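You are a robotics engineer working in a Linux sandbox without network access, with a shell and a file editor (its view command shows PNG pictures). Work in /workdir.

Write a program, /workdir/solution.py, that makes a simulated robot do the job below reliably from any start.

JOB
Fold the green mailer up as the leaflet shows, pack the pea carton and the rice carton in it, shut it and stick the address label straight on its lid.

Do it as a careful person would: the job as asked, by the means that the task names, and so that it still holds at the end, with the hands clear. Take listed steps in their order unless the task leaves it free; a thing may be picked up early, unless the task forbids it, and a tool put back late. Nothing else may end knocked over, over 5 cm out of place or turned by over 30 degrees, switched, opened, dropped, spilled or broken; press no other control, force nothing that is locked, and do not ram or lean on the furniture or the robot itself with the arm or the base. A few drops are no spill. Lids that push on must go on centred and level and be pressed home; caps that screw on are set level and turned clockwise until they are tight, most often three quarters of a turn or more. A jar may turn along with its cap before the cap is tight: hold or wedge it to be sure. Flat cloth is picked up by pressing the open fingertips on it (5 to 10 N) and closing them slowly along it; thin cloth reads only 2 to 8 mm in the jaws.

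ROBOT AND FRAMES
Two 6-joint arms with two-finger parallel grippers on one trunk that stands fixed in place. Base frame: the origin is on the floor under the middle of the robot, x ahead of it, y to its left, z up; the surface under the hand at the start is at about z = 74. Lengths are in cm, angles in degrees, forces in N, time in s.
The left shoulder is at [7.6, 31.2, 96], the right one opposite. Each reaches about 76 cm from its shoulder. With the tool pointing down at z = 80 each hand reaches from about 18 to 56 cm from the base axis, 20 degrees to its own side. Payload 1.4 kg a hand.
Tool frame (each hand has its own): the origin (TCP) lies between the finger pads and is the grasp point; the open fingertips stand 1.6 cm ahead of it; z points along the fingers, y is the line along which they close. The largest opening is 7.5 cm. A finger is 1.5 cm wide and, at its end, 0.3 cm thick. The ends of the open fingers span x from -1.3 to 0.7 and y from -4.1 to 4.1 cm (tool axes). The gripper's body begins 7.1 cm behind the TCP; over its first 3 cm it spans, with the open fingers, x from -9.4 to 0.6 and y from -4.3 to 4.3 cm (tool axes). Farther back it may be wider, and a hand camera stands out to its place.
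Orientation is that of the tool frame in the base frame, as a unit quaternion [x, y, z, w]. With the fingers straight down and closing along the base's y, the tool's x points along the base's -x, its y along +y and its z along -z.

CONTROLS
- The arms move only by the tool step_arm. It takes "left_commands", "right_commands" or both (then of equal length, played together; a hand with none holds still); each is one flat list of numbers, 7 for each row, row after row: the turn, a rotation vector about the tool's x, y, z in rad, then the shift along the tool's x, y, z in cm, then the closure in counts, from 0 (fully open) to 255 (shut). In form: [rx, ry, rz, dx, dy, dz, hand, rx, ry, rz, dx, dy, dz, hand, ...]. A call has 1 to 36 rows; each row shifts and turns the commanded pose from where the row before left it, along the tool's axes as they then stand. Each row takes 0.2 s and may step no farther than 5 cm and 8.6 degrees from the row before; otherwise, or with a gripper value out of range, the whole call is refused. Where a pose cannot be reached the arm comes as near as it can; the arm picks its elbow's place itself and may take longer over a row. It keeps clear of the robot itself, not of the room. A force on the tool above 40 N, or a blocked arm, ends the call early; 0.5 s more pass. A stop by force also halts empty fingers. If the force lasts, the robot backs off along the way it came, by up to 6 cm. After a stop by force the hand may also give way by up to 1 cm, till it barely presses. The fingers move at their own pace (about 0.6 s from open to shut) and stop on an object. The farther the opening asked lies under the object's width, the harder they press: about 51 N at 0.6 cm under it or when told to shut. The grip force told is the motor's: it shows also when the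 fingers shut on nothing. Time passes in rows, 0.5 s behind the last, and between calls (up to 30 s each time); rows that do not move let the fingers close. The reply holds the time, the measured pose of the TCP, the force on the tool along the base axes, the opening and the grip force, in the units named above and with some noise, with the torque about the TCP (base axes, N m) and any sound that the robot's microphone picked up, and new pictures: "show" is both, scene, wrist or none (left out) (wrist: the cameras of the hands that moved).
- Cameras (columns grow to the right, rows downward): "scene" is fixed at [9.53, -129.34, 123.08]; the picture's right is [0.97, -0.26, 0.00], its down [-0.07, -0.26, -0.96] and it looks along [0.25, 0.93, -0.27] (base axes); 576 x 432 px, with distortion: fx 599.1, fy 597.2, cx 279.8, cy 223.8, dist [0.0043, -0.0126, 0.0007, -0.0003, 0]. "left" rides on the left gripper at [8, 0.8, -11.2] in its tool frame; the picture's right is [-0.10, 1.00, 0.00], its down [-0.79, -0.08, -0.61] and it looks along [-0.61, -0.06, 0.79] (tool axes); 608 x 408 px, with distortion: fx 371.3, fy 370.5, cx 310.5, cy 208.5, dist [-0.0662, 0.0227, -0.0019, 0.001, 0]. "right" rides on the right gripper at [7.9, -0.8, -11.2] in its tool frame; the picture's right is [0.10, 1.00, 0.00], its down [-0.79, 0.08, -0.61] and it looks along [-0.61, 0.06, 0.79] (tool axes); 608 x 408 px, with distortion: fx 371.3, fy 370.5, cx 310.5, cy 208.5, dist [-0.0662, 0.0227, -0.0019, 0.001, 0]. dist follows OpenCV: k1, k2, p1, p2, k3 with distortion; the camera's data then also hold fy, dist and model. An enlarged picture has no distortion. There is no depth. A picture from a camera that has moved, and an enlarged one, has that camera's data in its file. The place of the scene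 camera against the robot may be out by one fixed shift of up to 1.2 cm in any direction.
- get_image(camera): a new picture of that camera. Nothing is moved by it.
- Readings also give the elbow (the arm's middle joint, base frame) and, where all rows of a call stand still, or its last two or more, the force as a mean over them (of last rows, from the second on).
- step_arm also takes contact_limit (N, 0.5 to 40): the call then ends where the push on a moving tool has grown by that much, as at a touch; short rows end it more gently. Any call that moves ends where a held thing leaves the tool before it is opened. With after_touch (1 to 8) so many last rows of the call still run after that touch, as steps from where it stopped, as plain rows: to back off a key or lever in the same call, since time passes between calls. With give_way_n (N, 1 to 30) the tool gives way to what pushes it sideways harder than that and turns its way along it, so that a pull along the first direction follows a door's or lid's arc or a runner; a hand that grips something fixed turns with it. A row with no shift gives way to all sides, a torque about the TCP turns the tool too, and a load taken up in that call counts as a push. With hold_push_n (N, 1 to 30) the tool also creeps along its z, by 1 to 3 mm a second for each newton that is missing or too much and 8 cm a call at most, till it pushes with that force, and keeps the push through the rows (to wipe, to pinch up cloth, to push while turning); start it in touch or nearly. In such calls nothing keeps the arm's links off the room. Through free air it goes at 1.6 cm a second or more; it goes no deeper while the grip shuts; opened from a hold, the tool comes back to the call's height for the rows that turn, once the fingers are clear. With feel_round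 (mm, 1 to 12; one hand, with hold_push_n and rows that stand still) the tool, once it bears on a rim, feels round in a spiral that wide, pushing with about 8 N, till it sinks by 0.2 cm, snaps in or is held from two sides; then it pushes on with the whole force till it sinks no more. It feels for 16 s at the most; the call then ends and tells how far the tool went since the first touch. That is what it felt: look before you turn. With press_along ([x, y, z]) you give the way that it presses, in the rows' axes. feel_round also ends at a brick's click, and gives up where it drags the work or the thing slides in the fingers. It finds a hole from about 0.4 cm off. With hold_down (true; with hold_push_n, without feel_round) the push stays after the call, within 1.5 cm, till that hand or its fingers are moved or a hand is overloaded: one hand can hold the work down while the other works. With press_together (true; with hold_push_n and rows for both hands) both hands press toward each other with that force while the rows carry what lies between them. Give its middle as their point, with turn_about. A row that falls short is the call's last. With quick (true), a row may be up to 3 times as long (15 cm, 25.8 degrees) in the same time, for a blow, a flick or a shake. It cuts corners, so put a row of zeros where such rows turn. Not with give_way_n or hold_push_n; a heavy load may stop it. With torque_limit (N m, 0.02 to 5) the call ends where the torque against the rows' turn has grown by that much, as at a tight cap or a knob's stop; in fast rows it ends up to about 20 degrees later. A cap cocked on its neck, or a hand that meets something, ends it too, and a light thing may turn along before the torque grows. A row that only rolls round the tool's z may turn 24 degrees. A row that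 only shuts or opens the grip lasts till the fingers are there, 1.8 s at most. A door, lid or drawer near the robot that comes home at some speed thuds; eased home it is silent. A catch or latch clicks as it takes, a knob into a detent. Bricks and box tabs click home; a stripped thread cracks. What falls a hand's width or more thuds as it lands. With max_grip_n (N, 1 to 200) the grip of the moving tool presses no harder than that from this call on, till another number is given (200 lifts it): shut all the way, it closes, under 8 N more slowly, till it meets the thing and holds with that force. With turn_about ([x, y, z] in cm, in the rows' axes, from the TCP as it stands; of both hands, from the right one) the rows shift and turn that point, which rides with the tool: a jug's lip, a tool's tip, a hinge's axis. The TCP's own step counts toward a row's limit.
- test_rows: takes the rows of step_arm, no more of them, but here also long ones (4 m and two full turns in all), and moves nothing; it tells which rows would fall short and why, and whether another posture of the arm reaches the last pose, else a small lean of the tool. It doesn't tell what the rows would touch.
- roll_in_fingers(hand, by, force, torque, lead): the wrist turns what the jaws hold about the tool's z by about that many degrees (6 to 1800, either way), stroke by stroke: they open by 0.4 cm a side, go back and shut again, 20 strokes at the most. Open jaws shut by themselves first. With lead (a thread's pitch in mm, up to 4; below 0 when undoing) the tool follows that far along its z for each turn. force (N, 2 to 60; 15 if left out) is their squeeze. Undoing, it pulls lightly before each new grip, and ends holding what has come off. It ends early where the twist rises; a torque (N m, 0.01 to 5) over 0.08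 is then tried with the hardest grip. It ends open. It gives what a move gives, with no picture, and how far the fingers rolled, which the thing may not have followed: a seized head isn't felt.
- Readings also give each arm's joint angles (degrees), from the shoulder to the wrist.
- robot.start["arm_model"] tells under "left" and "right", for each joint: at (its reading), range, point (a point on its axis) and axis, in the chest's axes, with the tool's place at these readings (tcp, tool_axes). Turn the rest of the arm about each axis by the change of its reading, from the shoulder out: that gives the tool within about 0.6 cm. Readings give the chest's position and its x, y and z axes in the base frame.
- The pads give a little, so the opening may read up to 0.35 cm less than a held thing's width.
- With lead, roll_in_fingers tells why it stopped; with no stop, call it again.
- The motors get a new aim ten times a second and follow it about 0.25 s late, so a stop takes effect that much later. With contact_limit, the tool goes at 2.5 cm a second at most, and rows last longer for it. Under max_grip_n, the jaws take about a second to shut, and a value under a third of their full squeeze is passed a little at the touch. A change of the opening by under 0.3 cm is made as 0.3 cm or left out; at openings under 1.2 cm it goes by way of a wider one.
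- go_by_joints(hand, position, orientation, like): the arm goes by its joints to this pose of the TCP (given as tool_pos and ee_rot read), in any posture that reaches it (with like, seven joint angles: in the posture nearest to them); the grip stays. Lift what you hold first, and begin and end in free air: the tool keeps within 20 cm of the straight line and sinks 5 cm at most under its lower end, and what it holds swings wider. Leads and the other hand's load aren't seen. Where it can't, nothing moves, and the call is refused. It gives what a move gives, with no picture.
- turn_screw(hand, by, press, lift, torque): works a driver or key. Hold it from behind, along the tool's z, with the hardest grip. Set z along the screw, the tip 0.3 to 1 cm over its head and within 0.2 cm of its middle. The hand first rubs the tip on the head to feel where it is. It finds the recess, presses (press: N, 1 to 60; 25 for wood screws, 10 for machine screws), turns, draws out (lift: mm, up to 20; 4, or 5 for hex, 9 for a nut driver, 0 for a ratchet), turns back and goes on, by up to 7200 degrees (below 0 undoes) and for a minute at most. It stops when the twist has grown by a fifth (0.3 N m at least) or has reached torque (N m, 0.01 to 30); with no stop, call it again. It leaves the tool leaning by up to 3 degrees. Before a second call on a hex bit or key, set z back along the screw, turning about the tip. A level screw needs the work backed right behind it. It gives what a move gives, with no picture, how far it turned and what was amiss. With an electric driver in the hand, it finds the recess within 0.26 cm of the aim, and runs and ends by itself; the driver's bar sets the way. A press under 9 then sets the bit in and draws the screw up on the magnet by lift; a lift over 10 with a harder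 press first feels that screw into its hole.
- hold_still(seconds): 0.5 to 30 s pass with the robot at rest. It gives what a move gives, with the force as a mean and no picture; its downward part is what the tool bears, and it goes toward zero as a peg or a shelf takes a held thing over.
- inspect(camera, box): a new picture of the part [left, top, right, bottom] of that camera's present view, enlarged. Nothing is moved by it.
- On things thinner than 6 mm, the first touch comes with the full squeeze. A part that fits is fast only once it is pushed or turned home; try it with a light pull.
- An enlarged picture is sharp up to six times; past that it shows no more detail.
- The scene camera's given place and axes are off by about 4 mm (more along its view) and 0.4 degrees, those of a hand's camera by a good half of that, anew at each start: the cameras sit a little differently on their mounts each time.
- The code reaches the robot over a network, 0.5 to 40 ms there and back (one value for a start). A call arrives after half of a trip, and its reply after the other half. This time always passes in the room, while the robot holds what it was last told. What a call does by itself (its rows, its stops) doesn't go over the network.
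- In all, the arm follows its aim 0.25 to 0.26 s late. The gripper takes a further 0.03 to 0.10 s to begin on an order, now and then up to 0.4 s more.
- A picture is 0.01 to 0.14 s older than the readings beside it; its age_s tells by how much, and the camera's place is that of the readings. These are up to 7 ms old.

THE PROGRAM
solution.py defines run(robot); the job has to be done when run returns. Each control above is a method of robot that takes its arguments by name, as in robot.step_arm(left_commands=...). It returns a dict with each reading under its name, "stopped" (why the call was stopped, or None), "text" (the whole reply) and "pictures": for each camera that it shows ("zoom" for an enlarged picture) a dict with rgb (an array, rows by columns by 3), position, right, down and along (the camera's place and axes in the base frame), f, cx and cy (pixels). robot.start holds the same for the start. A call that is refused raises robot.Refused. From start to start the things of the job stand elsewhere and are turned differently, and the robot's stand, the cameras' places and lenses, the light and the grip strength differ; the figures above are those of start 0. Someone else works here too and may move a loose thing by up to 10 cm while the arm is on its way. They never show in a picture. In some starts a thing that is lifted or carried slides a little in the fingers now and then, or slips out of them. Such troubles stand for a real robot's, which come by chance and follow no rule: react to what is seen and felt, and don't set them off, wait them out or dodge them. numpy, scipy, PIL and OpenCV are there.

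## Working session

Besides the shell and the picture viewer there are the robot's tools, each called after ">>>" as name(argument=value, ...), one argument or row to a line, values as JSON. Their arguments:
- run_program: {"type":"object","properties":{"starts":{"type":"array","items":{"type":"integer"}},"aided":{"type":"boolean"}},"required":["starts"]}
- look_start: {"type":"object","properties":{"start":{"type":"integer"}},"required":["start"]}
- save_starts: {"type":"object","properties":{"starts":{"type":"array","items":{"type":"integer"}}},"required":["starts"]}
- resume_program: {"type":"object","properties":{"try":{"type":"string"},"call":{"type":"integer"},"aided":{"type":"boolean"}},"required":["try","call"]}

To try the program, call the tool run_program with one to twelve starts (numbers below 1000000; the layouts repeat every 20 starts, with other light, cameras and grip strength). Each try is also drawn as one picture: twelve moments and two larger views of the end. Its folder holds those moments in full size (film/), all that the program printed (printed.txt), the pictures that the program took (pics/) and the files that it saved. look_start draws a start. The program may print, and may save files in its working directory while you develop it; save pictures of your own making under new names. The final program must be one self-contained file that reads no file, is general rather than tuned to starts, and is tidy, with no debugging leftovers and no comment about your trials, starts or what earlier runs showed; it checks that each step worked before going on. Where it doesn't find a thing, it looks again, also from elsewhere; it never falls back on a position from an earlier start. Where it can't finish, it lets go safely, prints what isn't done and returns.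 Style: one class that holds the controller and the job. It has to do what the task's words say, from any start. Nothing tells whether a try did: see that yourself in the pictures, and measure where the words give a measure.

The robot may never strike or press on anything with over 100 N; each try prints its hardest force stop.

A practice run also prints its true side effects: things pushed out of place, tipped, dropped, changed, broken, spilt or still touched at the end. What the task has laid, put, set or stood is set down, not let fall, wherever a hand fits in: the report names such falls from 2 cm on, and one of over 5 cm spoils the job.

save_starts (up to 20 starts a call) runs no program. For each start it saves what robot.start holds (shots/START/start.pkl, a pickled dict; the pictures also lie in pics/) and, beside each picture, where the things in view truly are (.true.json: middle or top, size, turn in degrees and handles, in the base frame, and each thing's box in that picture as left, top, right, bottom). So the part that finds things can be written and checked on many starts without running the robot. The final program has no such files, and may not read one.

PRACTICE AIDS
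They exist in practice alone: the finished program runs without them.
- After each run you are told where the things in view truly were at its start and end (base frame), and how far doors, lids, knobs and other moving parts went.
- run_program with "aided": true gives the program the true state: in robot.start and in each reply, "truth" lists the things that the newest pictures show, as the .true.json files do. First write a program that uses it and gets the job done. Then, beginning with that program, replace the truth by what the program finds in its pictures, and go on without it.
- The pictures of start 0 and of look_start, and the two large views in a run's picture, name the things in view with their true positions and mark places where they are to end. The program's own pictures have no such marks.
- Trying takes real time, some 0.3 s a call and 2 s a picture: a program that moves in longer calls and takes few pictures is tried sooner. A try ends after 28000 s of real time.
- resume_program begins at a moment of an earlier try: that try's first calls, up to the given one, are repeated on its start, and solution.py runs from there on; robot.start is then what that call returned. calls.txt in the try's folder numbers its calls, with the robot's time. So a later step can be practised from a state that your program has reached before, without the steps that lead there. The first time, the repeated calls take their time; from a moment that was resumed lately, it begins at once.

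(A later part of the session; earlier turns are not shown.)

```bash
cd /workdir; cat src/c_vis.py
```

```text
    # ------------------------------------------------------------------ vision

    def view(self, camera, picture=None):
        """A picture, undistorted and white-balanced on the card, with its calibrated camera."""
        if picture is None and camera == 'scene':
            picture = self.zoom(self.origin + self.axes @ vec(5, 0, 5), 31)
        elif picture is None:
            picture = self.robot.get_image(camera=camera)['pictures'][camera]
        lens = np.array([[picture['f'], 0, picture['cx']],
                         [0, picture.get('fy', picture['f']), picture['cy']], [0, 0, 1]], float)
        rgb = picture['rgb']
        if np.any(picture.get('dist', 0)):
            rgb = cv2.undistort(rgb, lens, vec(*picture['dist']))
        rgb = cv2.GaussianBlur(rgb.astype(np.float32), (0, 0), 0.9) + 4
        card = (rgb[..., 1] > 1.2 * rgb[..., 0]) & (rgb[..., 1] > 1.1 * rgb[..., 2])
        if card.sum() > 4000:
            gain = CARD_COLOUR / np.median(rgb[card], axis=0)
            self.gain[camera] = gain / gain.mean()
        red, green, blue = np.moveaxis(rgb * self.gain[camera].astype(np.float32), -1, 0)
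        warmth, light = (red - blue) / (red + blue), (red + green + blue) / 3
        wood = warmth > 0.18
        view = dict(camera=camera, lens=lens, warmth=warmth, greenness=(green - red) / (green + red),
                    blueness=(blue - green) / (blue + green), maps={},
                    light=light / np.median(light[wood] if wood.sum() > 4000 else light))
        return dict(view, **self.camera_pose(camera, picture))

    def zoom(self, point, radius):
        """An enlarged picture of the scene camera's view round a point."""
        scene, way = self.scene, point - self.scene['position']
        scale = scene['f'] / max(way @ scene['along'], 30)
        height, width = scene['rgb'].shape[:2]
        half = vec(1, height / width) * min(radius * scale, width / 2)
        middle = vec(scene['cx'], scene['cy']) + scale * vec(way @ scene['right'], way @ scene['down'])
        middle = np.clip(middle, half, vec(width, height) - half)
        box = [int(value) for value in (*(middle - half), *(middle + half))]
        return self.robot.inspect(camera='scene', box=box)['pictures']['zoom']

    def camera_pose(self, camera, picture):
        """The camera's true pose, and how a shift and a turn of it depend on the calibration."""
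        place = vec(*picture['position'])
        axes = Rotation.from_matrix(np.array([picture['right'], picture['down'], picture['along']]).T).as_matrix()
        slot, jacobian = SLOT[camera], np.zeros((6, len(SPREAD)))
        jacobian[2, -1] = 1
        if camera == 'scene':
            error = self.calibration[slot:slot + 6]
            jacobian[:, slot:slot + 6] = np.eye(6)
            place = place + error[:3] + self.height()
            return dict(place=place, axes=spin(error[3:]) @ axes, pivot=place, jacobian=jacobian,
                        noise=np.repeat([0.05, 0.02], 3))
        (read_place, read_axes), (tcp, tool) = self.read_pose(camera), self.pose(camera)
        mount = self.calibration[slot + 6:slot + 12]
        place = tcp + tool @ (read_axes.T @ (place - read_place) + mount[:3])
        _, _, points, joint_axes = self.forward(camera, self.read_joints(camera) + self.zeros(camera))
        jacobian[:, slot:slot + 6] = np.vstack([np.radians(np.cross(joint_axes, tcp - points)).T, joint_axes.T])
        jacobian[:3, slot + 6:slot + 9] = jacobian[3:, slot + 9:slot + 12] = tool
        jacobian[:3, slot + 9:slot + 12] = np.radians(np.cross(tool.T, tcp - place)).T
        return dict(place=place, axes=tool @ spin(mount[3:]) @ read_axes.T @ axes, pivot=tcp, jacobian=jacobian,
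                    noise=np.repeat([0.1, 0.25], 3))

    @staticmethod
    def colours(view, kind):
        """Maps of a view: above 0 on the thing's colour; and 1 on it, -1 beside it, 0 where it may be hidden."""
        if kind not in view['maps']:
            warmth, light, greenness = view['warmth'], view['light'], view['greenness']
            if kind == 'mailer':
                inside = np.minimum(greenness - 0.04, -2 * view['blueness'] - 0.04)
            elif kind == 'rice':
                inside = np.minimum(warmth - 0.35, greenness + 0.14)
            elif kind == 'pea':
                inside = np.min([0.155 - warmth, warmth - 0.02, (light - 0.8) / 4, 0.05 - greenness], axis=0)
            else:
                inside = np.minimum(0.09 - warmth, (light - 1.1) / 6)
            if kind != 'mailer':
                inside = cv2.morphologyEx(cv2.medianBlur(inside, 3), cv2.MORPH_CLOSE, np.ones((13, 13), np.uint8))
            clear = (warmth > 0.165) | (light > 0.95) | (kind == 'label')
            if kind != 'mailer':
                clear |= greenness > 0.1
            view['maps'][kind] = inside, np.where(inside > 0, 1, -1.0 * clear).astype(np.float32)
        return view['maps'][kind]

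    @staticmethod
    def project(view, points, error=np.zeros(6)):
        """Pixels of points, for the camera shifted and turned about its pivot by error."""
        turned = spin(error[3:])
        place = view['pivot'] + error[:3] + turned @ (view['place'] - view['pivot'])
        seen = (points - place) @ (turned @ view['axes'] @ view['lens'].T)
        return np.clip(seen[..., :2] / np.maximum(seen[..., 2:], 1e-3), -3000, 3000)

    @staticmethod
    def sample(image, pixels, outside=0.0):
        pixels = pixels.astype(np.float32)
        return cv2.remap(image, pixels[..., 0], pixels[..., 1], cv2.INTER_LINEAR,
                         borderMode=cv2.BORDER_CONSTANT, borderValue=outside)

    @staticmethod
    def faces(kind, state):
        """The flat faces of a thing as (axes, origin, face)."""
        axes = rz(state['yaw']) @ ry(state.get('pitch', 0)) @ rx(state.get('roll', 0))
        origin = vec(state['x'], state['y'], TABLE + state['z'])
        if kind == 'label':
            return [(axes, origin, LABEL_FACE), (axes @ ry(state.get('bend', 0)), origin, LABEL_END)]
        if kind != 'mailer':
            return [(axes @ turned, origin + axes @ offset, flat) for turned, offset, flat in CARTON_FACES]
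        placed = {None: (axes, origin)}
        for name, (parent, point, axis, _) in PANELS.items():
            axes, origin = placed[parent]
            folded = turn(axis, state.get(name, 0))
            placed[name] = axes @ folded, origin + axes @ (point - folded @ point)
        return [(*placed[name], panel[3]) for name, panel in PANELS.items()]

    def silhouette(self, view, faces, error=np.zeros(6)):
        mask = np.zeros(view['light'].shape, np.uint8)
        for axes, origin, (corners, _, _) in faces:
            pixels = self.project(view, corners @ axes.T + origin, error)
            cv2.fillPoly(mask, [(8 * pixels).astype(np.int32)], 1, shift=3)
        return mask

    def cover(self, views, kind, state):
        """Areas in cm2 of the thing's outline in the views that have its colour, and that clearly have not."""
        faces, areas = self.faces(kind, state), np.zeros(2)
        for view in views:
            evidence = self.colours(view, kind)[1][self.silhouette(view, faces) > 0]
            scale = np.linalg.norm(faces[0][1] - view['place']) / view['lens'][0, 0]
            areas += scale ** 2 * vec((evidence > 0).sum(), (evidence < 0).sum())
        return areas

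    def locate(self, views, kind, state, span, swing):
        """Try the thing at all places within span and all turns within swing; give the best."""
        faces, centre = self.faces(kind, state), vec(state['x'], state['y'], 0)
        points = np.vstack([(0.8 * flat[1] + 0.2 * flat[0].mean(0)) @ axes.T + origin for axes, origin, flat in faces])
        points = points[::1 + len(points) // 160] - centre
        weights = np.ones(len(points)) / len(points)
        if kind != 'mailer':
            middle = points.mean(0)
            ring = points[::2] + 3.2 * vec(1, 1, 0) * (points[::2] - middle) / np.linalg.norm(
                (points[::2] - middle)[:, :2], axis=1, keepdims=True).clip(0.5)
            points, weights = np.vstack([points, ring]), np.r_[weights, -0.7 * np.ones(len(ring)) / len(ring)]
        steps = np.arange(-span, span + 0.1, 1.5 if kind == 'mailer' else 1.0)
        shifts = np.array([(x, y, 0) for x in steps for y in steps])
        best = -np.inf, state
        for angle in np.arange(-swing, swing + 0.1, 6 if kind == 'mailer' else 15):
            tried = (points @ rz(angle).T + centre)[None] + shifts[:, None]
            score = -0.003 * np.linalg.norm(shifts, axis=1) - 0.0003 * abs(angle)
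            for view in views:
                evidence = self.sample(self.colours(view, kind)[1], self.project(view, tried))
                score += np.where(weights > 0, evidence, np.maximum(evidence, 0)) @ weights
            x, y, _ = centre + shifts[score.argmax()]
            if score.max() > best[0]:
                best = score.max(), dict(state, x=x, y=y, yaw=state['yaw'] + angle)
        return best[1]

    def edge_offsets(self, view, kind, faces, error, reach):
        """For each rim point on the outline: how far out, in cm, the picture shows the thing's edge."""
        sides = [np.sign((view['place'] - origin) @ axes[:, 2]) for axes, origin, _ in faces]
        skin = 0.15 * (kind == 'mailer')

        def rim(placed):
            return np.vstack([flat[1] @ axes.T + origin + skin * side * axes[:, 2]
                              for (axes, origin, flat), side in zip(placed, sides)])

        points = rim(faces)
        pixels = self.project(view, points, error)
        along = np.vstack([side * flat[2] @ axes.T for (axes, _, flat), side in zip(faces, sides)])
        along = self.project(view, points + 0.05 * along, error) - pixels
        normals = along[:, ::-1] * (-1, 1) / (np.linalg.norm(along, axis=1, keepdims=True) + 1e-9)
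        scale = view['lens'][0, 0] / np.linalg.norm(points - view['place'], axis=1)

        def outward(image, distances, outside=0.0):
            return self.sample(image, pixels[:, None] + normals[:, None] * distances[..., None], outside)

        mask = self.silhouette(view, faces, error).astype(np.float32)
        on_outline = (outward(mask, 1.5 + scale[:, None] * vec(0.15, 0.45), 1.0) < 0.3).all(1)
        inside, evidence = self.colours(view, kind)
        distances = np.maximum(reach * scale, 5)[:, None] * np.linspace(-1, 1, 41)
        margin = np.maximum(0.2 * scale, 2.5)[:, None]
        level = outward(inside, distances)
        edge = ((level[:, :-1] > 0) & (level[:, 1:] <= 0) & (outward(evidence, distances - margin)[:, :-1] > 0.9)
                & (outward(evidence, distances + margin)[:, 1:] < -0.9))
        each, nearest = np.arange(len(points)), np.where(edge, np.abs(distances[:, :-1]), 1e9).argmin(1)
        share = level[each, nearest] / (level[each, nearest] - level[each, nearest + 1] + 1e-9)
        offsets = (distances[each, nearest] + share * (distances[:, 1] - distances[:, 0])) / scale
        seen = on_outline & edge[each, nearest]

        def moved(placed, camera_error):
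            return (((self.project(view, rim(placed), camera_error) - pixels) * normals).sum(1) / scale)[seen]

        return offsets[seen], moved

    def fit(self, views, kind, state, free, learn=False):
        """Fit the thing's outline to the views. free: the numbers of its state that may change -> their spread.

        Gives the new state, the spread that is left in those numbers and how many rim points agree.
        With learn, what the views tell about the cameras and the arms goes into the calibration.
        """
        names, count = list(free), len(free)
        jacobian = np.vstack([view['jacobian'] for view in views])
        cameras = jacobian @ self.covariance @ jacobian.T + np.diag(np.hstack([view['noise'] for view in views]) ** 2)
        prior = np.diag(np.r_[1 / vec(*free.values()) ** 2, np.zeros(len(cameras))])
        prior[count:, count:] = np.linalg.inv(cameras)
        start = np.r_[[state.get(name, 0) for name in names], np.zeros(len(cameras))]
        values, nudge = start.copy(), 0.05
        for reach in (5, 5, 4, 3) * learn + (2.5, 2, 1.5, 1, 0.7, 0.5, 0.4, 0.4):
            state = dict(state, **dict(zip(names, values)))
            faces = self.faces(kind, state)
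            nudged = [self.faces(kind, dict(state, **{name: state[name] + nudge})) for name in names]
            normal, gradient, agreeing = prior.copy(), prior @ (start - values), 0
            for index, view in enumerate(views):
                slot = slice(count + 6 * index, count + 6 * index + 6)
                offsets, moved = self.edge_offsets(view, kind, faces, values[slot], reach)
                slopes = np.zeros((len(values), len(offsets)))
                slopes[:count] = [moved(placed, values[slot]) / nudge for placed in nudged]
                slopes[slot] = [moved(faces, values[slot] + nudge * unit) / nudge for unit in np.eye(6)]
                weights = 1 / (1 + (offsets / (0.3 * reach)) ** 2) / (0.1 + 0.3 * reach) ** 2
                normal += (slopes * weights) @ slopes.T
                gradient += slopes @ (weights * offsets)
                agreeing += (np.abs(offsets) < 0.2).sum()
            values = values + np.linalg.solve(normal, gradient)
        left = np.linalg.inv(normal)
        if learn and agreeing > 120:
            gain = self.covariance @ jacobian.T @ prior[count:, count:]
            self.calibration = self.calibration + gain @ values[count:]
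            self.covariance = self.covariance - gain @ (cameras - left[count:, count:]) @ gain.T
        return dict(state, **dict(zip(names, values))), dict(zip(names, np.sqrt(np.diag(left)))), agreeing

    def see_mailer(self, views, angles, span=12, swing=30, learn=False):
        """Update the mailer's pose, and the creases in angles (name -> least and greatest angle)."""
        if self.mailer.get('left inner', 0) > 60:
            contents = [(rz(self.mailer['yaw']), vec(self.mailer['x'], self.mailer['y'], TABLE + z), CONTENTS_FACE)
                        for z in (0.3, 3.1, LID_TOP)]
            for view in views:
                evidence = self.colours(view, 'mailer')[1]
                evidence[(self.silhouette(view, contents) > 0) & (evidence < 0)] = 0
        state = self.locate(views, 'mailer', self.mailer, span, swing)
        if np.hypot(state['x'] - self.mailer['x'], state['y'] - self.mailer['y']) < 2 and abs(
                state['yaw'] - self.mailer['yaw']) < 7:
            state = dict(self.mailer)
        for name in 2 * list(angles):
            tried = np.r_[state.get(name, 0), np.arange(angles[name][0], angles[name][1] + 1, 10)]
            scores = [self.cover(views, 'mailer', dict(state, **{name: angle})) @ (1, -1)
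                      - 0.04 * abs(angle - self.mailer.get(name, 0)) for angle in tried]
            state[name] = tried[np.argmax(scores)]
        free = dict(x=5, y=5, yaw=10, **{name: 10 for name in angles})
        state, doubt, agreeing = self.fit(views, 'mailer', state, free, learn)
        green, missing = self.cover(views, 'mailer', state) if not learn else (1, 0)
        if agreeing < 40 or missing > 0.4 * green:
            return False
        self.mailer, self.doubt = dict(state, yaw=(state['yaw'] + 180) % 360 - 180), doubt
        self.set_frame(self.mailer)
        return True

    def look(self, angles=None, **expected):
        """Park the hands and measure the mailer; where it isn't seen, look again from higher up."""
        self.mailer.update(expected)
        self.park()
        for higher in (None, via((-8, -16, 26), lean(0, 0, 20), 7.5), via((2, -22, 28), lean(10, 0, 60), 7.5)):
            if higher:
                self.both([higher])
            if self.see_mailer([self.view(camera) for camera in SLOT], angles or {}, *((21, 60) if higher else ())):
                return
        raise RuntimeError('the mailer is not to be seen')

    def glance(self, angles=None, **expected):
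        """Measure the mailer from where the hands are; keep its last pose if it is hidden."""
        self.mailer.update(expected)
        self.see_mailer([self.view(self.work), self.view('scene')], angles or {}, 3, 6)

    def see_thing(self, views, kind, guess, span, swing):
        """A carton or the label near the guess, or None."""
        state = self.locate(views, kind, guess, span, swing)
        state, _, agreeing = self.fit(views, kind, state, dict(x=3, y=3, yaw=15, z=0.1 if kind == 'label' else 0.2))
        coloured, missing = self.cover(views, kind, state)
        return state if agreeing >= 18 and coloured > 25 and missing < 0.25 * coloured else None

    def look_down_at(self, hand, x, y, height):
        """A view from this hand of a place on the table."""
        way = vec(x, y) - self.chain[hand]['points'][0][:2]
        self.set_frame(dict(x=x, y=y, yaw=np.degrees(np.arctan2(way[1], way[0])) * 0.7))
        far = np.linalg.norm(way)
        back = np.interp(far, (28, 36, 50, 62), (0, 6, 8, 14))
        self.move(**{hand: [via((-back, 0, height), lean(back - 6), 7.5)]})
        return self.view(hand)

    def find(self, kind):
        """Look for a carton or the label: where it was last seen, then all over its side of the table."""
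        hand, side = ('right', -1) if kind == 'label' else ('left', 1)
        first = dict(z=FEEDER_TOP) if kind == 'label' else dict(z=0.9 + CARTON[2] / 2)
        places = [(42, 40 * side), (54, 28 * side), (36, 52 * side), (56, 48 * side), (34, 26 * side), (44, 14 * side)]
        if kind in self.found:
            places.insert(0, (self.found[kind]['x'], self.found[kind]['y']))
        for x, y in places:
            guess = dict(first, x=x, y=y, yaw=0)
            for span in (20, 8):
                views = [self.look_down_at(hand, guess['x'], guess['y'], first['z'] + 0.4 * span + 15)]
                guess = self.locate(views, kind, dict(guess, yaw=0), span, 45 if kind == 'label' else 90)
                state = self.see_thing(views, kind, guess, 1, 0)
                if state:
                    self.found[kind] = state
                    return state
                if self.cover(views, kind, guess)[0] < 8:
                    break
        raise RuntimeError(f'the {kind} is not to be seen')

    def find_table_edge(self, views):
        """The x of the table's front edge, where the warm wood ends."""
        xs = np.arange(12, 44, 0.25)
        grid = np.array([[(x, y, TABLE) for y in np.arange(-36, 37, 1.5)] for x in xs])
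        steps = []
        for view in views:
            pixels = self.project(view, grid)
            warmth = self.sample(view['warmth'], pixels, np.nan)
            card = self.sample(view['greenness'], pixels) > 0
            gripper = (self.sample(view['light'], pixels) < 0.8) & (warmth < 0.15) & (pixels[..., 1] > 150)
            warmth[card | gripper] = np.nan
            steps.append(np.clip(warmth[6:] - warmth[:-6], -0.1, 0.1))
        steps = np.hstack(steps)
        score = np.nansum(steps, 1) / (np.isfinite(steps).sum(1) + 20)
        if score.max() < 0.025:
            return xs[0]
        return float(np.median(xs[3:-3][score > 0.8 * score.max()]))
```

```bash
cd /workdir; cat src/d_fold.py
```

```text
    # ------------------------------------------------------------------ getting ready

    def survey(self):
        """Calibrate arms and cameras on the flat blank, and find the table's edge and the other things."""
        views = [self.view(camera, self.robot.start['pictures'][camera]) for camera in SLOT]
        self.mailer = self.locate(views, 'mailer', self.mailer, 24, 180)
        self.resync()
        seen = 0
        for point, axes in (((-6, -16, 21), lean(0, 0, 0)), ((1, -17, 17), lean(28, 12, -50)),
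                            ((-3, -17, 14), lean(8, 20, -10)), ((-2, -16, 15), lean(22, 0, 50)),
                            ((1, -19, 13), lean(0, 22, 95)), ((-7, -19, 21), lean(0, 0, 90))):
            self.set_frame(dict(x=np.clip(self.mailer['x'], 38, 44), y=np.clip(self.mailer['y'], -8, 8), yaw=0))
            self.both([via(point, axes, 7.5), via(point, axes, 7.5, rows=2)])
            views = [self.view(camera) for camera in SLOT]
            seen += self.see_mailer(views, {}, learn=True) or self.see_mailer(views, {}, 24, 180, learn=True)
        if seen < 3:
            raise RuntimeError('the blank is not to be seen')
        self.edge = self.find_table_edge([self.view(hand) for hand in HANDS])
        for kind in ('pea', 'rice', 'label'):
            self.find(kind)

    def work_place(self):
        """Where the blank has to lie: in reach, between the two boards, with room for a finger in front."""
        pea, rice, label = (self.found[kind] for kind in ('pea', 'rice', 'label'))

        def half_width(yaw):
            return (BOARD[0] * abs(sind(yaw)) + BOARD[1] * abs(cosd(yaw))) / 2

        row = np.degrees(np.arctan2(pea['y'] - rice['y'], pea['x'] - rice['x']))
        left = (pea['y'] + rice['y']) / 2 - half_width(row) - 24
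        right = label['y'] + 10.15 * sind(label['yaw']) + half_width(label['yaw']) + 24
        y = np.clip(0, right, left) if right < left else (right + left) / 2
        return max(38.5, self.edge + (14.7 if self.edge < 28.6 else 9)), y

    def drag(self, x, y, push=13.0):
        """Press on both ends of the blank and slide it to (x, y), square to the robot."""
        start, yaw = vec(self.mailer['x'], self.mailer['y'], TABLE), self.mailer['yaw']
        end_yaw = yaw - np.clip(1.08 * yaw, -65, 65)
        self.set_frame(dict(x=0, y=0, yaw=0))
        begin, shift, axes = {}, {}, {}
        for hand, side in zip(HANDS, (1, -1)):
            spot = vec(side * np.clip(yaw / 6, -3.5, 3.5), side * 18.3, 0.3)
            begin[hand] = start + rz(yaw) @ spot
            shift[hand] = vec(x, y, TABLE) + rz(end_yaw) @ spot - begin[hand]
            tilt = vec(3 - np.clip(3 * (29 - begin[hand][0]), 0, 18), 4)
            for point in (begin[hand], begin[hand] + shift[hand]):
                way = (self.local(hand, point) - self.local(hand, self.chain[hand]['points'][0]))[:2]
                tilt += way / np.linalg.norm(way) * np.clip(2.2 * (np.linalg.norm(way) - 47), 0, 45) / 2
            axes[hand] = lean(*tilt, 90)

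        def at(hand, point, up=0.0, rows=1, force=(0, 0, 0)):
            return via(self.local(hand, point) + (0, 0, up), axes[hand], rows=rows,
                       force=self.local(hand, self.origin + force))

        def tips():
            return {hand: vec(*self.local(hand, self.origin + self.tip(hand))[:2], TABLE + 0.3) for hand in HANDS}

        down = vec(0, 0, -push)
        self.move(**{hand: [at(hand, begin[hand], 15), at(hand, begin[hand], 2)] for hand in HANDS})
        self.move(**{hand: [at(hand, begin[hand], rows=3), at(hand, begin[hand], rows=4, force=down)]
                     for hand in HANDS})
        goal = {hand: tip + shift[hand] for hand, tip in tips().items()}
        friction = dict.fromkeys(HANDS, 0.5)
        for _ in range(45):
            now = tips()
            middle, span, wanted = sum(now.values()) / 2, now['left'] - now['right'], goal['left'] - goal['right']
            angle = np.arctan2(np.cross(span, wanted)[2], span @ wanted)
            way = {hand: sum(goal.values()) / 2 - middle + angle * np.cross((0, 0, 1), now[hand] - middle)
                   for hand in HANDS}
            length = {hand: np.linalg.norm(way[hand]) + 1e-6 for hand in HANDS}
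            far = max(length.values())
            if far < 0.9:
                break
            part = min(1, 2 / far)
            self.move(**{hand: [at(hand, now[hand] + part * way[hand], rows=3, force=down + friction[hand] * push
                                   * way[hand] / max(length[hand], far / 2))] for hand in HANDS})
            for hand, tip in tips().items():
                missing = 0.6 * part * length[hand] + 0.2 - (tip - now[hand]) @ way[hand] / length[hand]
                friction[hand] = np.clip(friction[hand] + 0.06 * missing, 0.3, 0.9)
        self.move(**{hand: [at(hand, tip, rows=3, force=down), at(hand, tip, rows=2), at(hand, tip, 4, rows=2),
                            at(hand, tip, 14)] for hand, tip in tips().items()})
        self.mailer.update(x=x, y=y, yaw=end_yaw)

    def place_blank(self, attempt):
        x, y = self.work_place()

        def placed(slack):
            return (abs(self.mailer['x'] - x) < slack and abs(self.mailer['y'] - y) < 1.5 * slack
                    and abs(self.mailer['yaw']) < 3 * slack)

        self.look()
        if not placed(1.1):
            self.drag(x, y)
            self.look()
        return placed(1.2 + 0.3 * attempt)

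    # ------------------------------------------------------------------ front and back wall

    def lift_front_edge(self, arc):
        """With the back wall held down, push on the blank's front edge and lift it by friction."""
        def push(angle, force, lift):
            return force * vec(cosd(angle), 0.2, -sind(angle)) + lift * vec(sind(angle), 0, cosd(angle))

        for forward, inward, force in ((3, 0, 6), (3, -4, 7), (0, 0, 8), (4, 4, 7), (6, -2, 6), (-2, -7, 8)):
            def raised(angle, rows):
                return via(arc(angle), lean(forward - 0.5 * angle, inward, 90), 7, 1, rows, push(angle, force, 2))

            axes = lean(forward, inward, 90)
            self.move([via(arc(0) + (-1.55, 0, 1.2), axes, 7, 1), via(arc(0) - (1.15, 0, 0), axes, 7, 1, 3, (0, 0, -3)),
                       via(arc(0), axes, 7, 1, 4, (force + 2, 0.2 * force, -3)),
                       via(arc(0), axes, 7, 1, 2, (force, 0.2 * force, -1))])
            start = self.tip()[0]
            holds = start < -10.2
            for angles, rows, limit in (((4, 9, 14), 4, 1.6), ((21, 27, 33), 3, 4.2)):
                if holds:
                    self.move([raised(angle, rows) for angle in angles])
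                    holds = self.tip()[0] - start < limit
            if holds:
                self.move([via(arc(22), lean(-7, inward, 90), 7, 1, 2, push(20, 3, 0)),
                           via(arc(13), lean(0, inward, 90), 7, 1, 2), via(arc(12, 19.5), lean(10, inward, 90), 7, 1, 2)])
                return True
            self.move([via(self.tip() + (0, 0, 1), axes, 7, 1), via(arc(0) + (-1.55, 0, 4), axes, 7, 1)])
            self.glance()
        return False

    def raise_front(self, attempt):
        """Tip the base up about the back crease, pinch the front wall and fold it as the base comes down."""
        self.use('right' if self.mailer['y'] > 1 else 'left')
        overhangs = self.mailer['x'] - self.edge < 11.5

        def arc(angle, radius=17.6, v=-4.5):
            return vec(6.15 - radius * cosd(angle), v, radius * sind(angle))

        def scoop(angle, depth, width=6.0, rows=2):
            point = arc(angle, v=-6.5) + depth * vec(cosd(angle + 8), 0, -sind(angle + 8)) - (0.1, 0, 0.1)
            return via(point, lean(np.interp(angle, (10, 35, 76), (25, 34, 6)), 45, 90), width, 1, rows,
                       (2 * sind(angle), 0, 2 * cosd(angle)))

        def wall(base, angle, push, width=0.0, rows=2, back=0.0):
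            axes = lean(90 - angle, 45, 90)
            point = arc(base, 12.3, -6.5) + vec(-2.7 * cosd(angle), 0, 0.15 + 2.7 * sind(angle)) - back * axes[:, 2]
            return via(point, axes, width, rows=rows, force=(0, 0, -push))

        holding = lean(2 + 2 * max(0, self.mailer['x'] - 41), 32, 70)
        self.move([via((-13, -10.5, 12), lean(3, 0, 90), 7, 1), via((-13, -4.5, 2.5), lean(3, 0, 90), 7, 1)],
                  [via((10.3, -12.5, 14), holding), via((10.3, -4.5, 7), holding)])
        self.press(self.other, (10.3, -4.5, 0.3), holding, 18, 5)
        if not overhangs and self.mailer.get('back', 0) < 20 and not self.lift_front_edge(arc):
            self.retreat()
            return False
        z, axes = -0.9 if overhangs else 0.9, lean(25, 45, 90)
        self.move([via((-12.7, -7.5, 7), lean(15, 30, 90), 6, 1), via((-12.7, -6.5, z), axes, 6, 1),
                   via((-10.2, -6.5, z), axes, 6, 1, 3)]
                  + [scoop(*step) for step in ((15, 1.8), (25, 2.2), (36, 2.6), (48, 2.7), (62, 2.7))])
        self.move([scoop(62, 2.7, 0, 5), scoop(62, 2.7, 0), scoop(76, 2.7, 0, 4)])
        if self.width() > 0.1:
            self.wait(8)
            self.move([wall(60, 72, 0), wall(48, 60, 0)])
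            self.move(other=self.rise(self.other, 7) + [ASIDE])
            self.move([wall(*step) for step in ((38, 60, 3), (28, 65, 4), (17, 70, 4), (7, 75, 4), (0, 80, 5), (0, 90, 5),
                                                (0, 100, 4), (0, 112, 4), (0, 100, 3), (0, 80, 1))]
                      + [wall(0, 75, 1, 4, 4), wall(0, 75, 0, 4, back=8)])
            self.mailer.update(front=62, back=36)
        else:
            self.retreat()
        self.look({'back': (0, 50), 'front': (0, 90)})
        return self.mailer['front'] > 40

    def feel_height(self, hand, point, axes):
        """Touch the base at a point; give how much higher than the card the fingertip then reads."""
        self.press(hand, point, axes, 9)
        return self.tip(hand)[2] - point[2]

    def flatten(self, hand, sign, top, axes, height, beside=lambda angle: {}):
        """Push the front (sign -1) or back (+1) wall down over the base until it is folded by top."""
        angle, force = 138, 5.0
        for _ in range(12):
            point = vec(sign * (6.15 + 4.1 * cosd(angle) + 0.3 * sind(angle)), -5,
                        0.15 + 4.1 * sind(angle) - 0.25 * cosd(angle) + height)
            self.move(**{hand: [via(point, axes, rows=3, force=force * vec(-0.3 * sign, 0, -0.95))]}, **beside(angle))
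            u, _, z = self.tip(hand) * (-sign, 1, 1) + (6.15, 0, -height - 0.15)
            reached = 180 - np.degrees(np.arctan2(z, u) - np.arcsin(0.36 / max(np.hypot(z, u), 0.4)))
            if reached > top - 1:
                break
            angle = min(angle + 5, top)
            force += np.clip(0.2 * (angle - reached), 0.7, 2)

    def fold_front(self, attempt):
        """Fold the front wall far past upright, so that it springs back to upright."""
        def axes(angle):
            return lean(np.interp(angle, (60, 140), (25, 15)), 25, 90)

        def push(angle, force, radius=4.2):
            point = vec(-6.15 - radius * cosd(angle) - 0.4 * sind(angle), -5,
                        0.15 + radius * sind(angle) - 0.2 * cosd(angle) + height * np.clip((angle - 90) / 40, 0, 1))
            return via(point, axes(angle), rows=2, force=force * vec(sind(angle), 0, cosd(angle)))

        holding = lean(10, 32, 80)
        self.move([via((-2.2, -8, 11), axes(150))], [via((2, -12.5, 14), holding)])
        self.press(self.other, (2, -6.5, 0.3), holding, 16)
        height = self.feel_height(self.work, vec(-2.2, -5, 0.3), axes(150))
        self.move([via((-2.2, -5, 1), axes(150), rows=2), via((-3, -5, 8), axes(120)), push(60, 0, 9), push(35, 0, 7),
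                   push(40, 0)] + [push(angle, np.interp(angle, (55, 140), (0, 6))) for angle in (60, 80, 100, 115, 130)])
        self.flatten(self.work, -1, 158 + 3 * attempt, axes(150), height)
        self.wait(10)
        self.move([push(140, 4), push(120, 2), push(100, 0.5), push(80, 0), push(80, 0, 10)])
        self.move(other=self.rise(self.other))
        ears = {hand + ' front ear': -35 for hand in HANDS}
        self.look({'front': (40, 120), 'back': (10, 50), **dict.fromkeys(ears, (-60, 0))}, front=90, **ears)
        return self.mailer['front'] > 80

    def fold_back(self, attempt):
        """Pinch a lid wing, swing the lid forward with it and fold the back wall far past upright."""
        self.use('left')
        start = min(self.mailer['back'] + 2, 88)
        radius, outward = 12.5, 0.0

        def wing(angle, width=0.0, ahead=0.0, down=0.0, out=0.0, over=0.0, rows=2):
            along, normal = vec(cosd(angle), 0, sind(angle)), vec(-sind(angle), 0, cosd(angle))
            bent = turn(along, -np.interp(angle, (40, 60, 85, 110, 148), (42, 25, 3, 0, -12)))
            point = vec(6.15, outward - 9.3 - out, 0.15) + radius * along + bent @ vec(0, -1.3, 0) + over * normal
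            return via(point, bent @ lean(angle - 90, 70, 90), width, rows=rows, force=ahead * normal - down * along)

        holding, pressing = lean(14, 28, 80), lean(5, 28, 90)
        self.move([wing(start, 7.5, out=9, over=9), wing(start, 7.5, out=6, over=-0.8)], [via((-0.5, -8, 14), holding)])
        height = self.feel_height(self.other, vec(2.4, -5, 0.3), pressing)
        self.move(other=[via((2.4, -5, 0.3), pressing, rows=2), via((2.4, -5, 2), pressing)])
        self.press(self.other, (-0.5, -4, 0.3), holding, 15, 3)
        self.move([wing(start, 7.5, over=-0.8, rows=4), wing(start + 3, rows=5), wing(start + 3, rows=3)])
        if self.width() > 0.1:
            self.move([wing(angle, 0, np.interp(angle, (42, 65), (0, 2.3)), 2, rows=3)
                       for angle in (50, 60, 70, 80, 88) if angle > start + 3] + [wing(88, 0, 2.3, 7)])
            radius, outward = self.tip()[2] - 0.15, self.tip()[1] + 10.6
            self.move([wing(88, 0, 2.3, 8)])
            self.move(other=self.rise(self.other, 6) + [via((-3.5, -20, 13), holding), via((-3.5, -28, 18), holding)])
            self.move([wing(angle, 0, 2.6, np.interp(angle, (90, 120, 147), (8, 7, 4)), rows=2 + (angle > 120))
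                       for angle in (100, 110, 120, 128, 135, 142)])
            self.move(other=[via(point, pressing) for point in ((2.5, -14, 15), (2.5, -5, 8), (2.8, -5, 4.2))])
            self.flatten(self.other, 1, 156 + 3 * attempt, pressing, height,
                         lambda angle: {self.work: [wing(max(angle, 142), 0, 2, 3, rows=3)]})
            self.wait(10)
            self.move([wing(142, 0, 2.7, 4, rows=3)], [via((2.8, -5, 3.5), pressing, rows=3)]
                      + [via(point, pressing) for point in ((2.5, -5, 8), (2.5, -16, 15), (-2, -26, 18))])
            self.move([wing(angle, 0, force, 3, rows=4) for angle, force in ((135, 1.8), (120, 1.2), (105, 0.6), (92, 0))]
                      + [wing(92, 6, rows=4), wing(92, 6, out=8)])
            self.mailer.update({'back': 90, 'left back ear': -30, 'right back ear': -30})
        else:
            self.retreat()
        self.look({'back': (20, 110), 'front': (60, 110), 'left back ear': (-60, 0), 'right back ear': (-60, 0),
                   'left wing': (0, 30)})
        return self.mailer['back'] > 80

    # ------------------------------------------------------------------ ears and side walls

    def hold_base(self, force, work):
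        """The other hand holds the base down while the working hand starts on its way."""
        holding = lean(14, 28, 80)
        self.move(work, [via((-2.5, -17, 15), holding), via((-0.5, -8, 14), holding)])
        self.press(self.other, (-0.5, -4.2, 0.3), holding, force)

    def fold_ears(self, hand, attempt):
        """Sweep both ears of one side far in, so that they spring back to square."""
        self.use(hand)
        top = 150 + 4 * attempt

        def axes(sign, angle):
            if sign > 0:
                return lean(*[np.interp(angle, (35, 70, 100, 140), values)
                              for values in ((0, 20, 36, 40), (48, 48, 36, 32), (0, -20, -52, -72))])
            return lean(*[np.interp(angle, (0, 70, 120, 150), values)
                          for values in ((12, 24, 12, -4), (18, 30, 32, 30), (-76, -70, -76, -78))])

        def ear(sign, angle, z=1.6, force=1.2, radius=None):
            radius = radius or np.interp(angle, (0, 120), (3.2, 4.5))
            point = (sign * (6.4 - radius * sind(angle) + 0.9 * cosd(angle)),
                     -10 - radius * cosd(angle) - 0.9 * sind(angle), z)
            return via(point, axes(sign, angle), rows=2, force=force * vec(-sign * cosd(angle), sind(angle), 0))

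        self.hold_base(13, [via((-3, -19, 14), lean(14, 35, 40)), via((6, -24, 12), axes(1, 0))])
        self.move([via((12.3, -20, 4), axes(1, 0)), via((12.3, -12.7, 1.6), axes(1, 0))]
                  + [ear(1, angle) for angle in np.linspace(0, top, 8)])
        self.wait(8)
        self.move([ear(1, 120, force=0), ear(1, 95, force=0), ear(1, 70, 3, 0), ear(1, 60, 8, 0, 8)]
                  + [via(point, axes(-1, 0)) for point in ((-9, -19, 9), (-12.3, -13, 7), (-12.3, -12.7, 1.6))]
                  + [ear(-1, angle) for angle in np.linspace(0, top, 8)])
        self.wait(8)
        self.move([ear(-1, 120, force=0), ear(-1, 100, 2.5, 0), ear(-1, 80, 5, 0, 4), ear(-1, 70, 10, 0, 7)])
        self.move(self.rise(self.work), self.rise(self.other))
        ears = {hand + ' front ear': 85, hand + ' back ear': 85}
        self.look({**dict.fromkeys(ears, (-40, 110)), 'back': (70, 100), 'front': (60, 100)}, **ears)
        return all(self.mailer[name] > 45 for name in ears)

    def raise_side(self):
        """Lift a side's edge by friction, pinch its inner wall and pull the outer wall up with it."""
        def along(angle):
            return vec(0, -cosd(angle), sind(angle))

        def normal(angle):
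            return vec(0, sind(angle), cosd(angle))

        def at(outer, inner, radius):
            return vec(-1, -10.3, 0.15) + 5.5 * along(outer) + radius * along(outer + inner)

        def pinch(outer, inner, width=0.0, radius=2.9, rows=2, finger=0, force=0.0):
            return via(at(outer, inner, radius), rx(90 - outer - inner) @ lean(31), width, finger, rows,
                       force * normal(outer))

        for inward, forward, force in ((8, 15, 7), (4, 10, 7), (11, 14, 8), (1, 6, 8), (7, 19, 9), (-2, 10, 9)):
            def axes(angle):
                return rx(inward - 0.14 * angle) @ lean(np.interp(angle, (0, 70), (forward, 31)))

            def lifted(angle, rows):
                return via(at(min(angle / 4, 5), angle, 5.7) - (0, 0, 0.15), axes(angle), 5, -1, rows,
                           3 * normal(angle) - force * along(angle))

            self.move([via((-1, -22.9, 1.5), axes(0), 5, -1), via((-1, -22.6, 0), axes(0), 5, -1, 3, (0, 0, -3)),
                       via((-1, -21.5, 0), axes(0), 5, -1, 4, (0, force + 1, -3)),
                       via((-1, -21.5, 0), axes(0), 5, -1, 2, (0, force, -1))])
            start = self.tip()[1]
            self.move([lifted(angle, 3) for angle in (8, 18, 30)])
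            if self.tip()[1] - start > 1.9:
                self.move([via(self.tip() + (0, 0, 1), axes(20), 5, -1), via((-1, -23, 6), axes(0), 5, -1)])
                self.glance()
                continue
            self.move([lifted(angle, 2) for angle in (45, 60, 75, 82)]
                      + [via(at(0, 70, 5.9), axes(70), 5, -1, 2, -2 * along(70)),
                         via(at(0, 45, 7.2), rx(5) @ lean(28), 5, -1, 2), via(at(0, 20, 6.5), rx(25) @ lean(25), 5, -1),
                         via(at(0, 20, 3.4), rx(30) @ lean(28), 5, -1, 3)])
            self.move([pinch(0, 58, rows=5, finger=-1), pinch(0, 60, rows=3)])
            if self.width() > 0.1:
                self.move([pinch(*step, force=2) for step in ((12, 58), (25, 52), (45, 42), (65, 30), (86, 15))])
                self.wait(2)
                self.move([pinch(70, 15), pinch(58, 20, 4, rows=4), pinch(58, 20, 4, 8)])
                return True
            self.move([pinch(0, 60, 5, 8)])
            self.glance()
        return False

    def square_walls(self):
        """Nudge the front and the back wall in until they stand upright."""
        pushing, pinching = lean(25, 15, 90), lean(-2, 62, 90)
        self.move([via(point, pushing) for point in ((-6, -16, 13), (-9, -7, 9), (-8.7, -5, 3.2))]
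                  + [via((-6.8, -5, 3.2), pushing, rows=3), via((-6.5, -5, 3.2), pushing, rows=4, force=(4.5, 0, -0.5)),
                     via((-6.5, -5, 3.2), pushing, rows=3, force=(4.5, 0, -0.5)),
                     via((-8.7, -5, 3.2), pushing, rows=3), via((-9, -8, 9), pushing),
                     via((-2, -19, 14), lean(10, 45, 90), 6), via((6.3, -16, 14), pinching, 6),
                     via((6.3, -10.4, 12.3), pinching, 6)]
                  + [via((5.3, -10.4, 12.3), pinching, 0.9, rows=rows, force=(-1.5, 0, 0)) for rows in (5, 4)]
                  + [via((5.8, -10.4, 12.3), pinching, 5, rows=3), via((5.8, -17, 15), pinching, 5),
                     via((0, -22, 15), lean(8, 25, 40), 5)])

    def roll_side(self):
        """One finger stands the outer wall up, the other rolls the inner wall over and down into its slots."""
        def inner(v, z, inward, width, force=0.0):
            return via((-1, v, z), rx(inward) @ lean(30), width, 1, 2, (0, force, 0))

        def outer(angle, inward, width, radius, force, down=0.0, rows=2):
            normal = vec(0, sind(angle), cosd(angle))
            point = vec(-1, -10.3, 0) + radius * vec(0, -cosd(angle), sind(angle)) - 0.3 * normal
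            return via(point, rx(inward) @ lean(30), width, -1, rows, force * normal - (0, 0, down))

        def astride(z, width=0.0, down=0.0):
            return via((-1, -10, z), lean(30), width, rows=4, force=(0, 0, -down))

        self.move([inner(-19.5, 12, 25, 2), inner(-19.3, 7.2, 35, 2), inner(-14.5, 7.2, 48, 4, 1),
                   inner(-11.5, 7.2, 52, 6, 2), outer(42, 52, 6, 3.7, 3), outer(62, 52, 5.8, 3.5, 4),
                   outer(76, 50, 5.5, 3.2, 5), outer(88, 46, 5.3, 2.8, 5, 2)]
                  + [outer(88, *step, 4, 6, 3) for step in ((34, 5.2, 2.4), (20, 4.8, 2.3), (8, 4.2, 2.3), (0, 3.2, 2))])
        if self.tip()[2] > 3.7:
            self.move([via((-1, -10.45, 9), lean(30), 4, -1, 4)])
            return False
        self.heard = ''
        self.move([via((-1, -10.45, 1.3), lean(30), 2.9, -1, 4, (0, 1, -3)),
                   via((-1, -10.45, 1.3), lean(30), 2.9, -1, 2, (0, 1, -2)), astride(1.3), astride(1.3)])
        self.move([astride(1.3), astride(0.4, down=12), astride(0.4, down=12)], grip=5)
        self.move([astride(0.8), astride(0.8, 2.5), astride(9, 2.5)], grip=200)
        return 'click' in self.heard

    def fold_side(self, hand, attempt):
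        self.use(hand)
        wall, top, inner = (hand + name for name in (' wall', ' top', ' inner'))
        self.hold_base(16, [via((-1, -23, 15), rx(2) @ lean(8), 5, -1)])
        latched = False
        if self.mailer.get(wall, 0) > 25 or self.raise_side():
            if self.mailer.get(self.other + ' inner', 0) < 80:
                self.square_walls()
            latched = self.roll_side()
            self.mailer.update({wall: 90, top: 83, inner: 96} if latched else {wall: 45, top: 50, inner: 30})
        self.move(self.rise(self.work), self.rise(self.other))
        if latched:
            self.mailer.update({'front': 90, 'back': 90, hand + ' front ear': 90, hand + ' back ear': 90})
        self.look({wall: (0, 90), top: (0, 90), inner: (0, 100)})
        return self.mailer[wall] > 78 and (latched or self.mailer[top] + self.mailer[inner] > 150)
```

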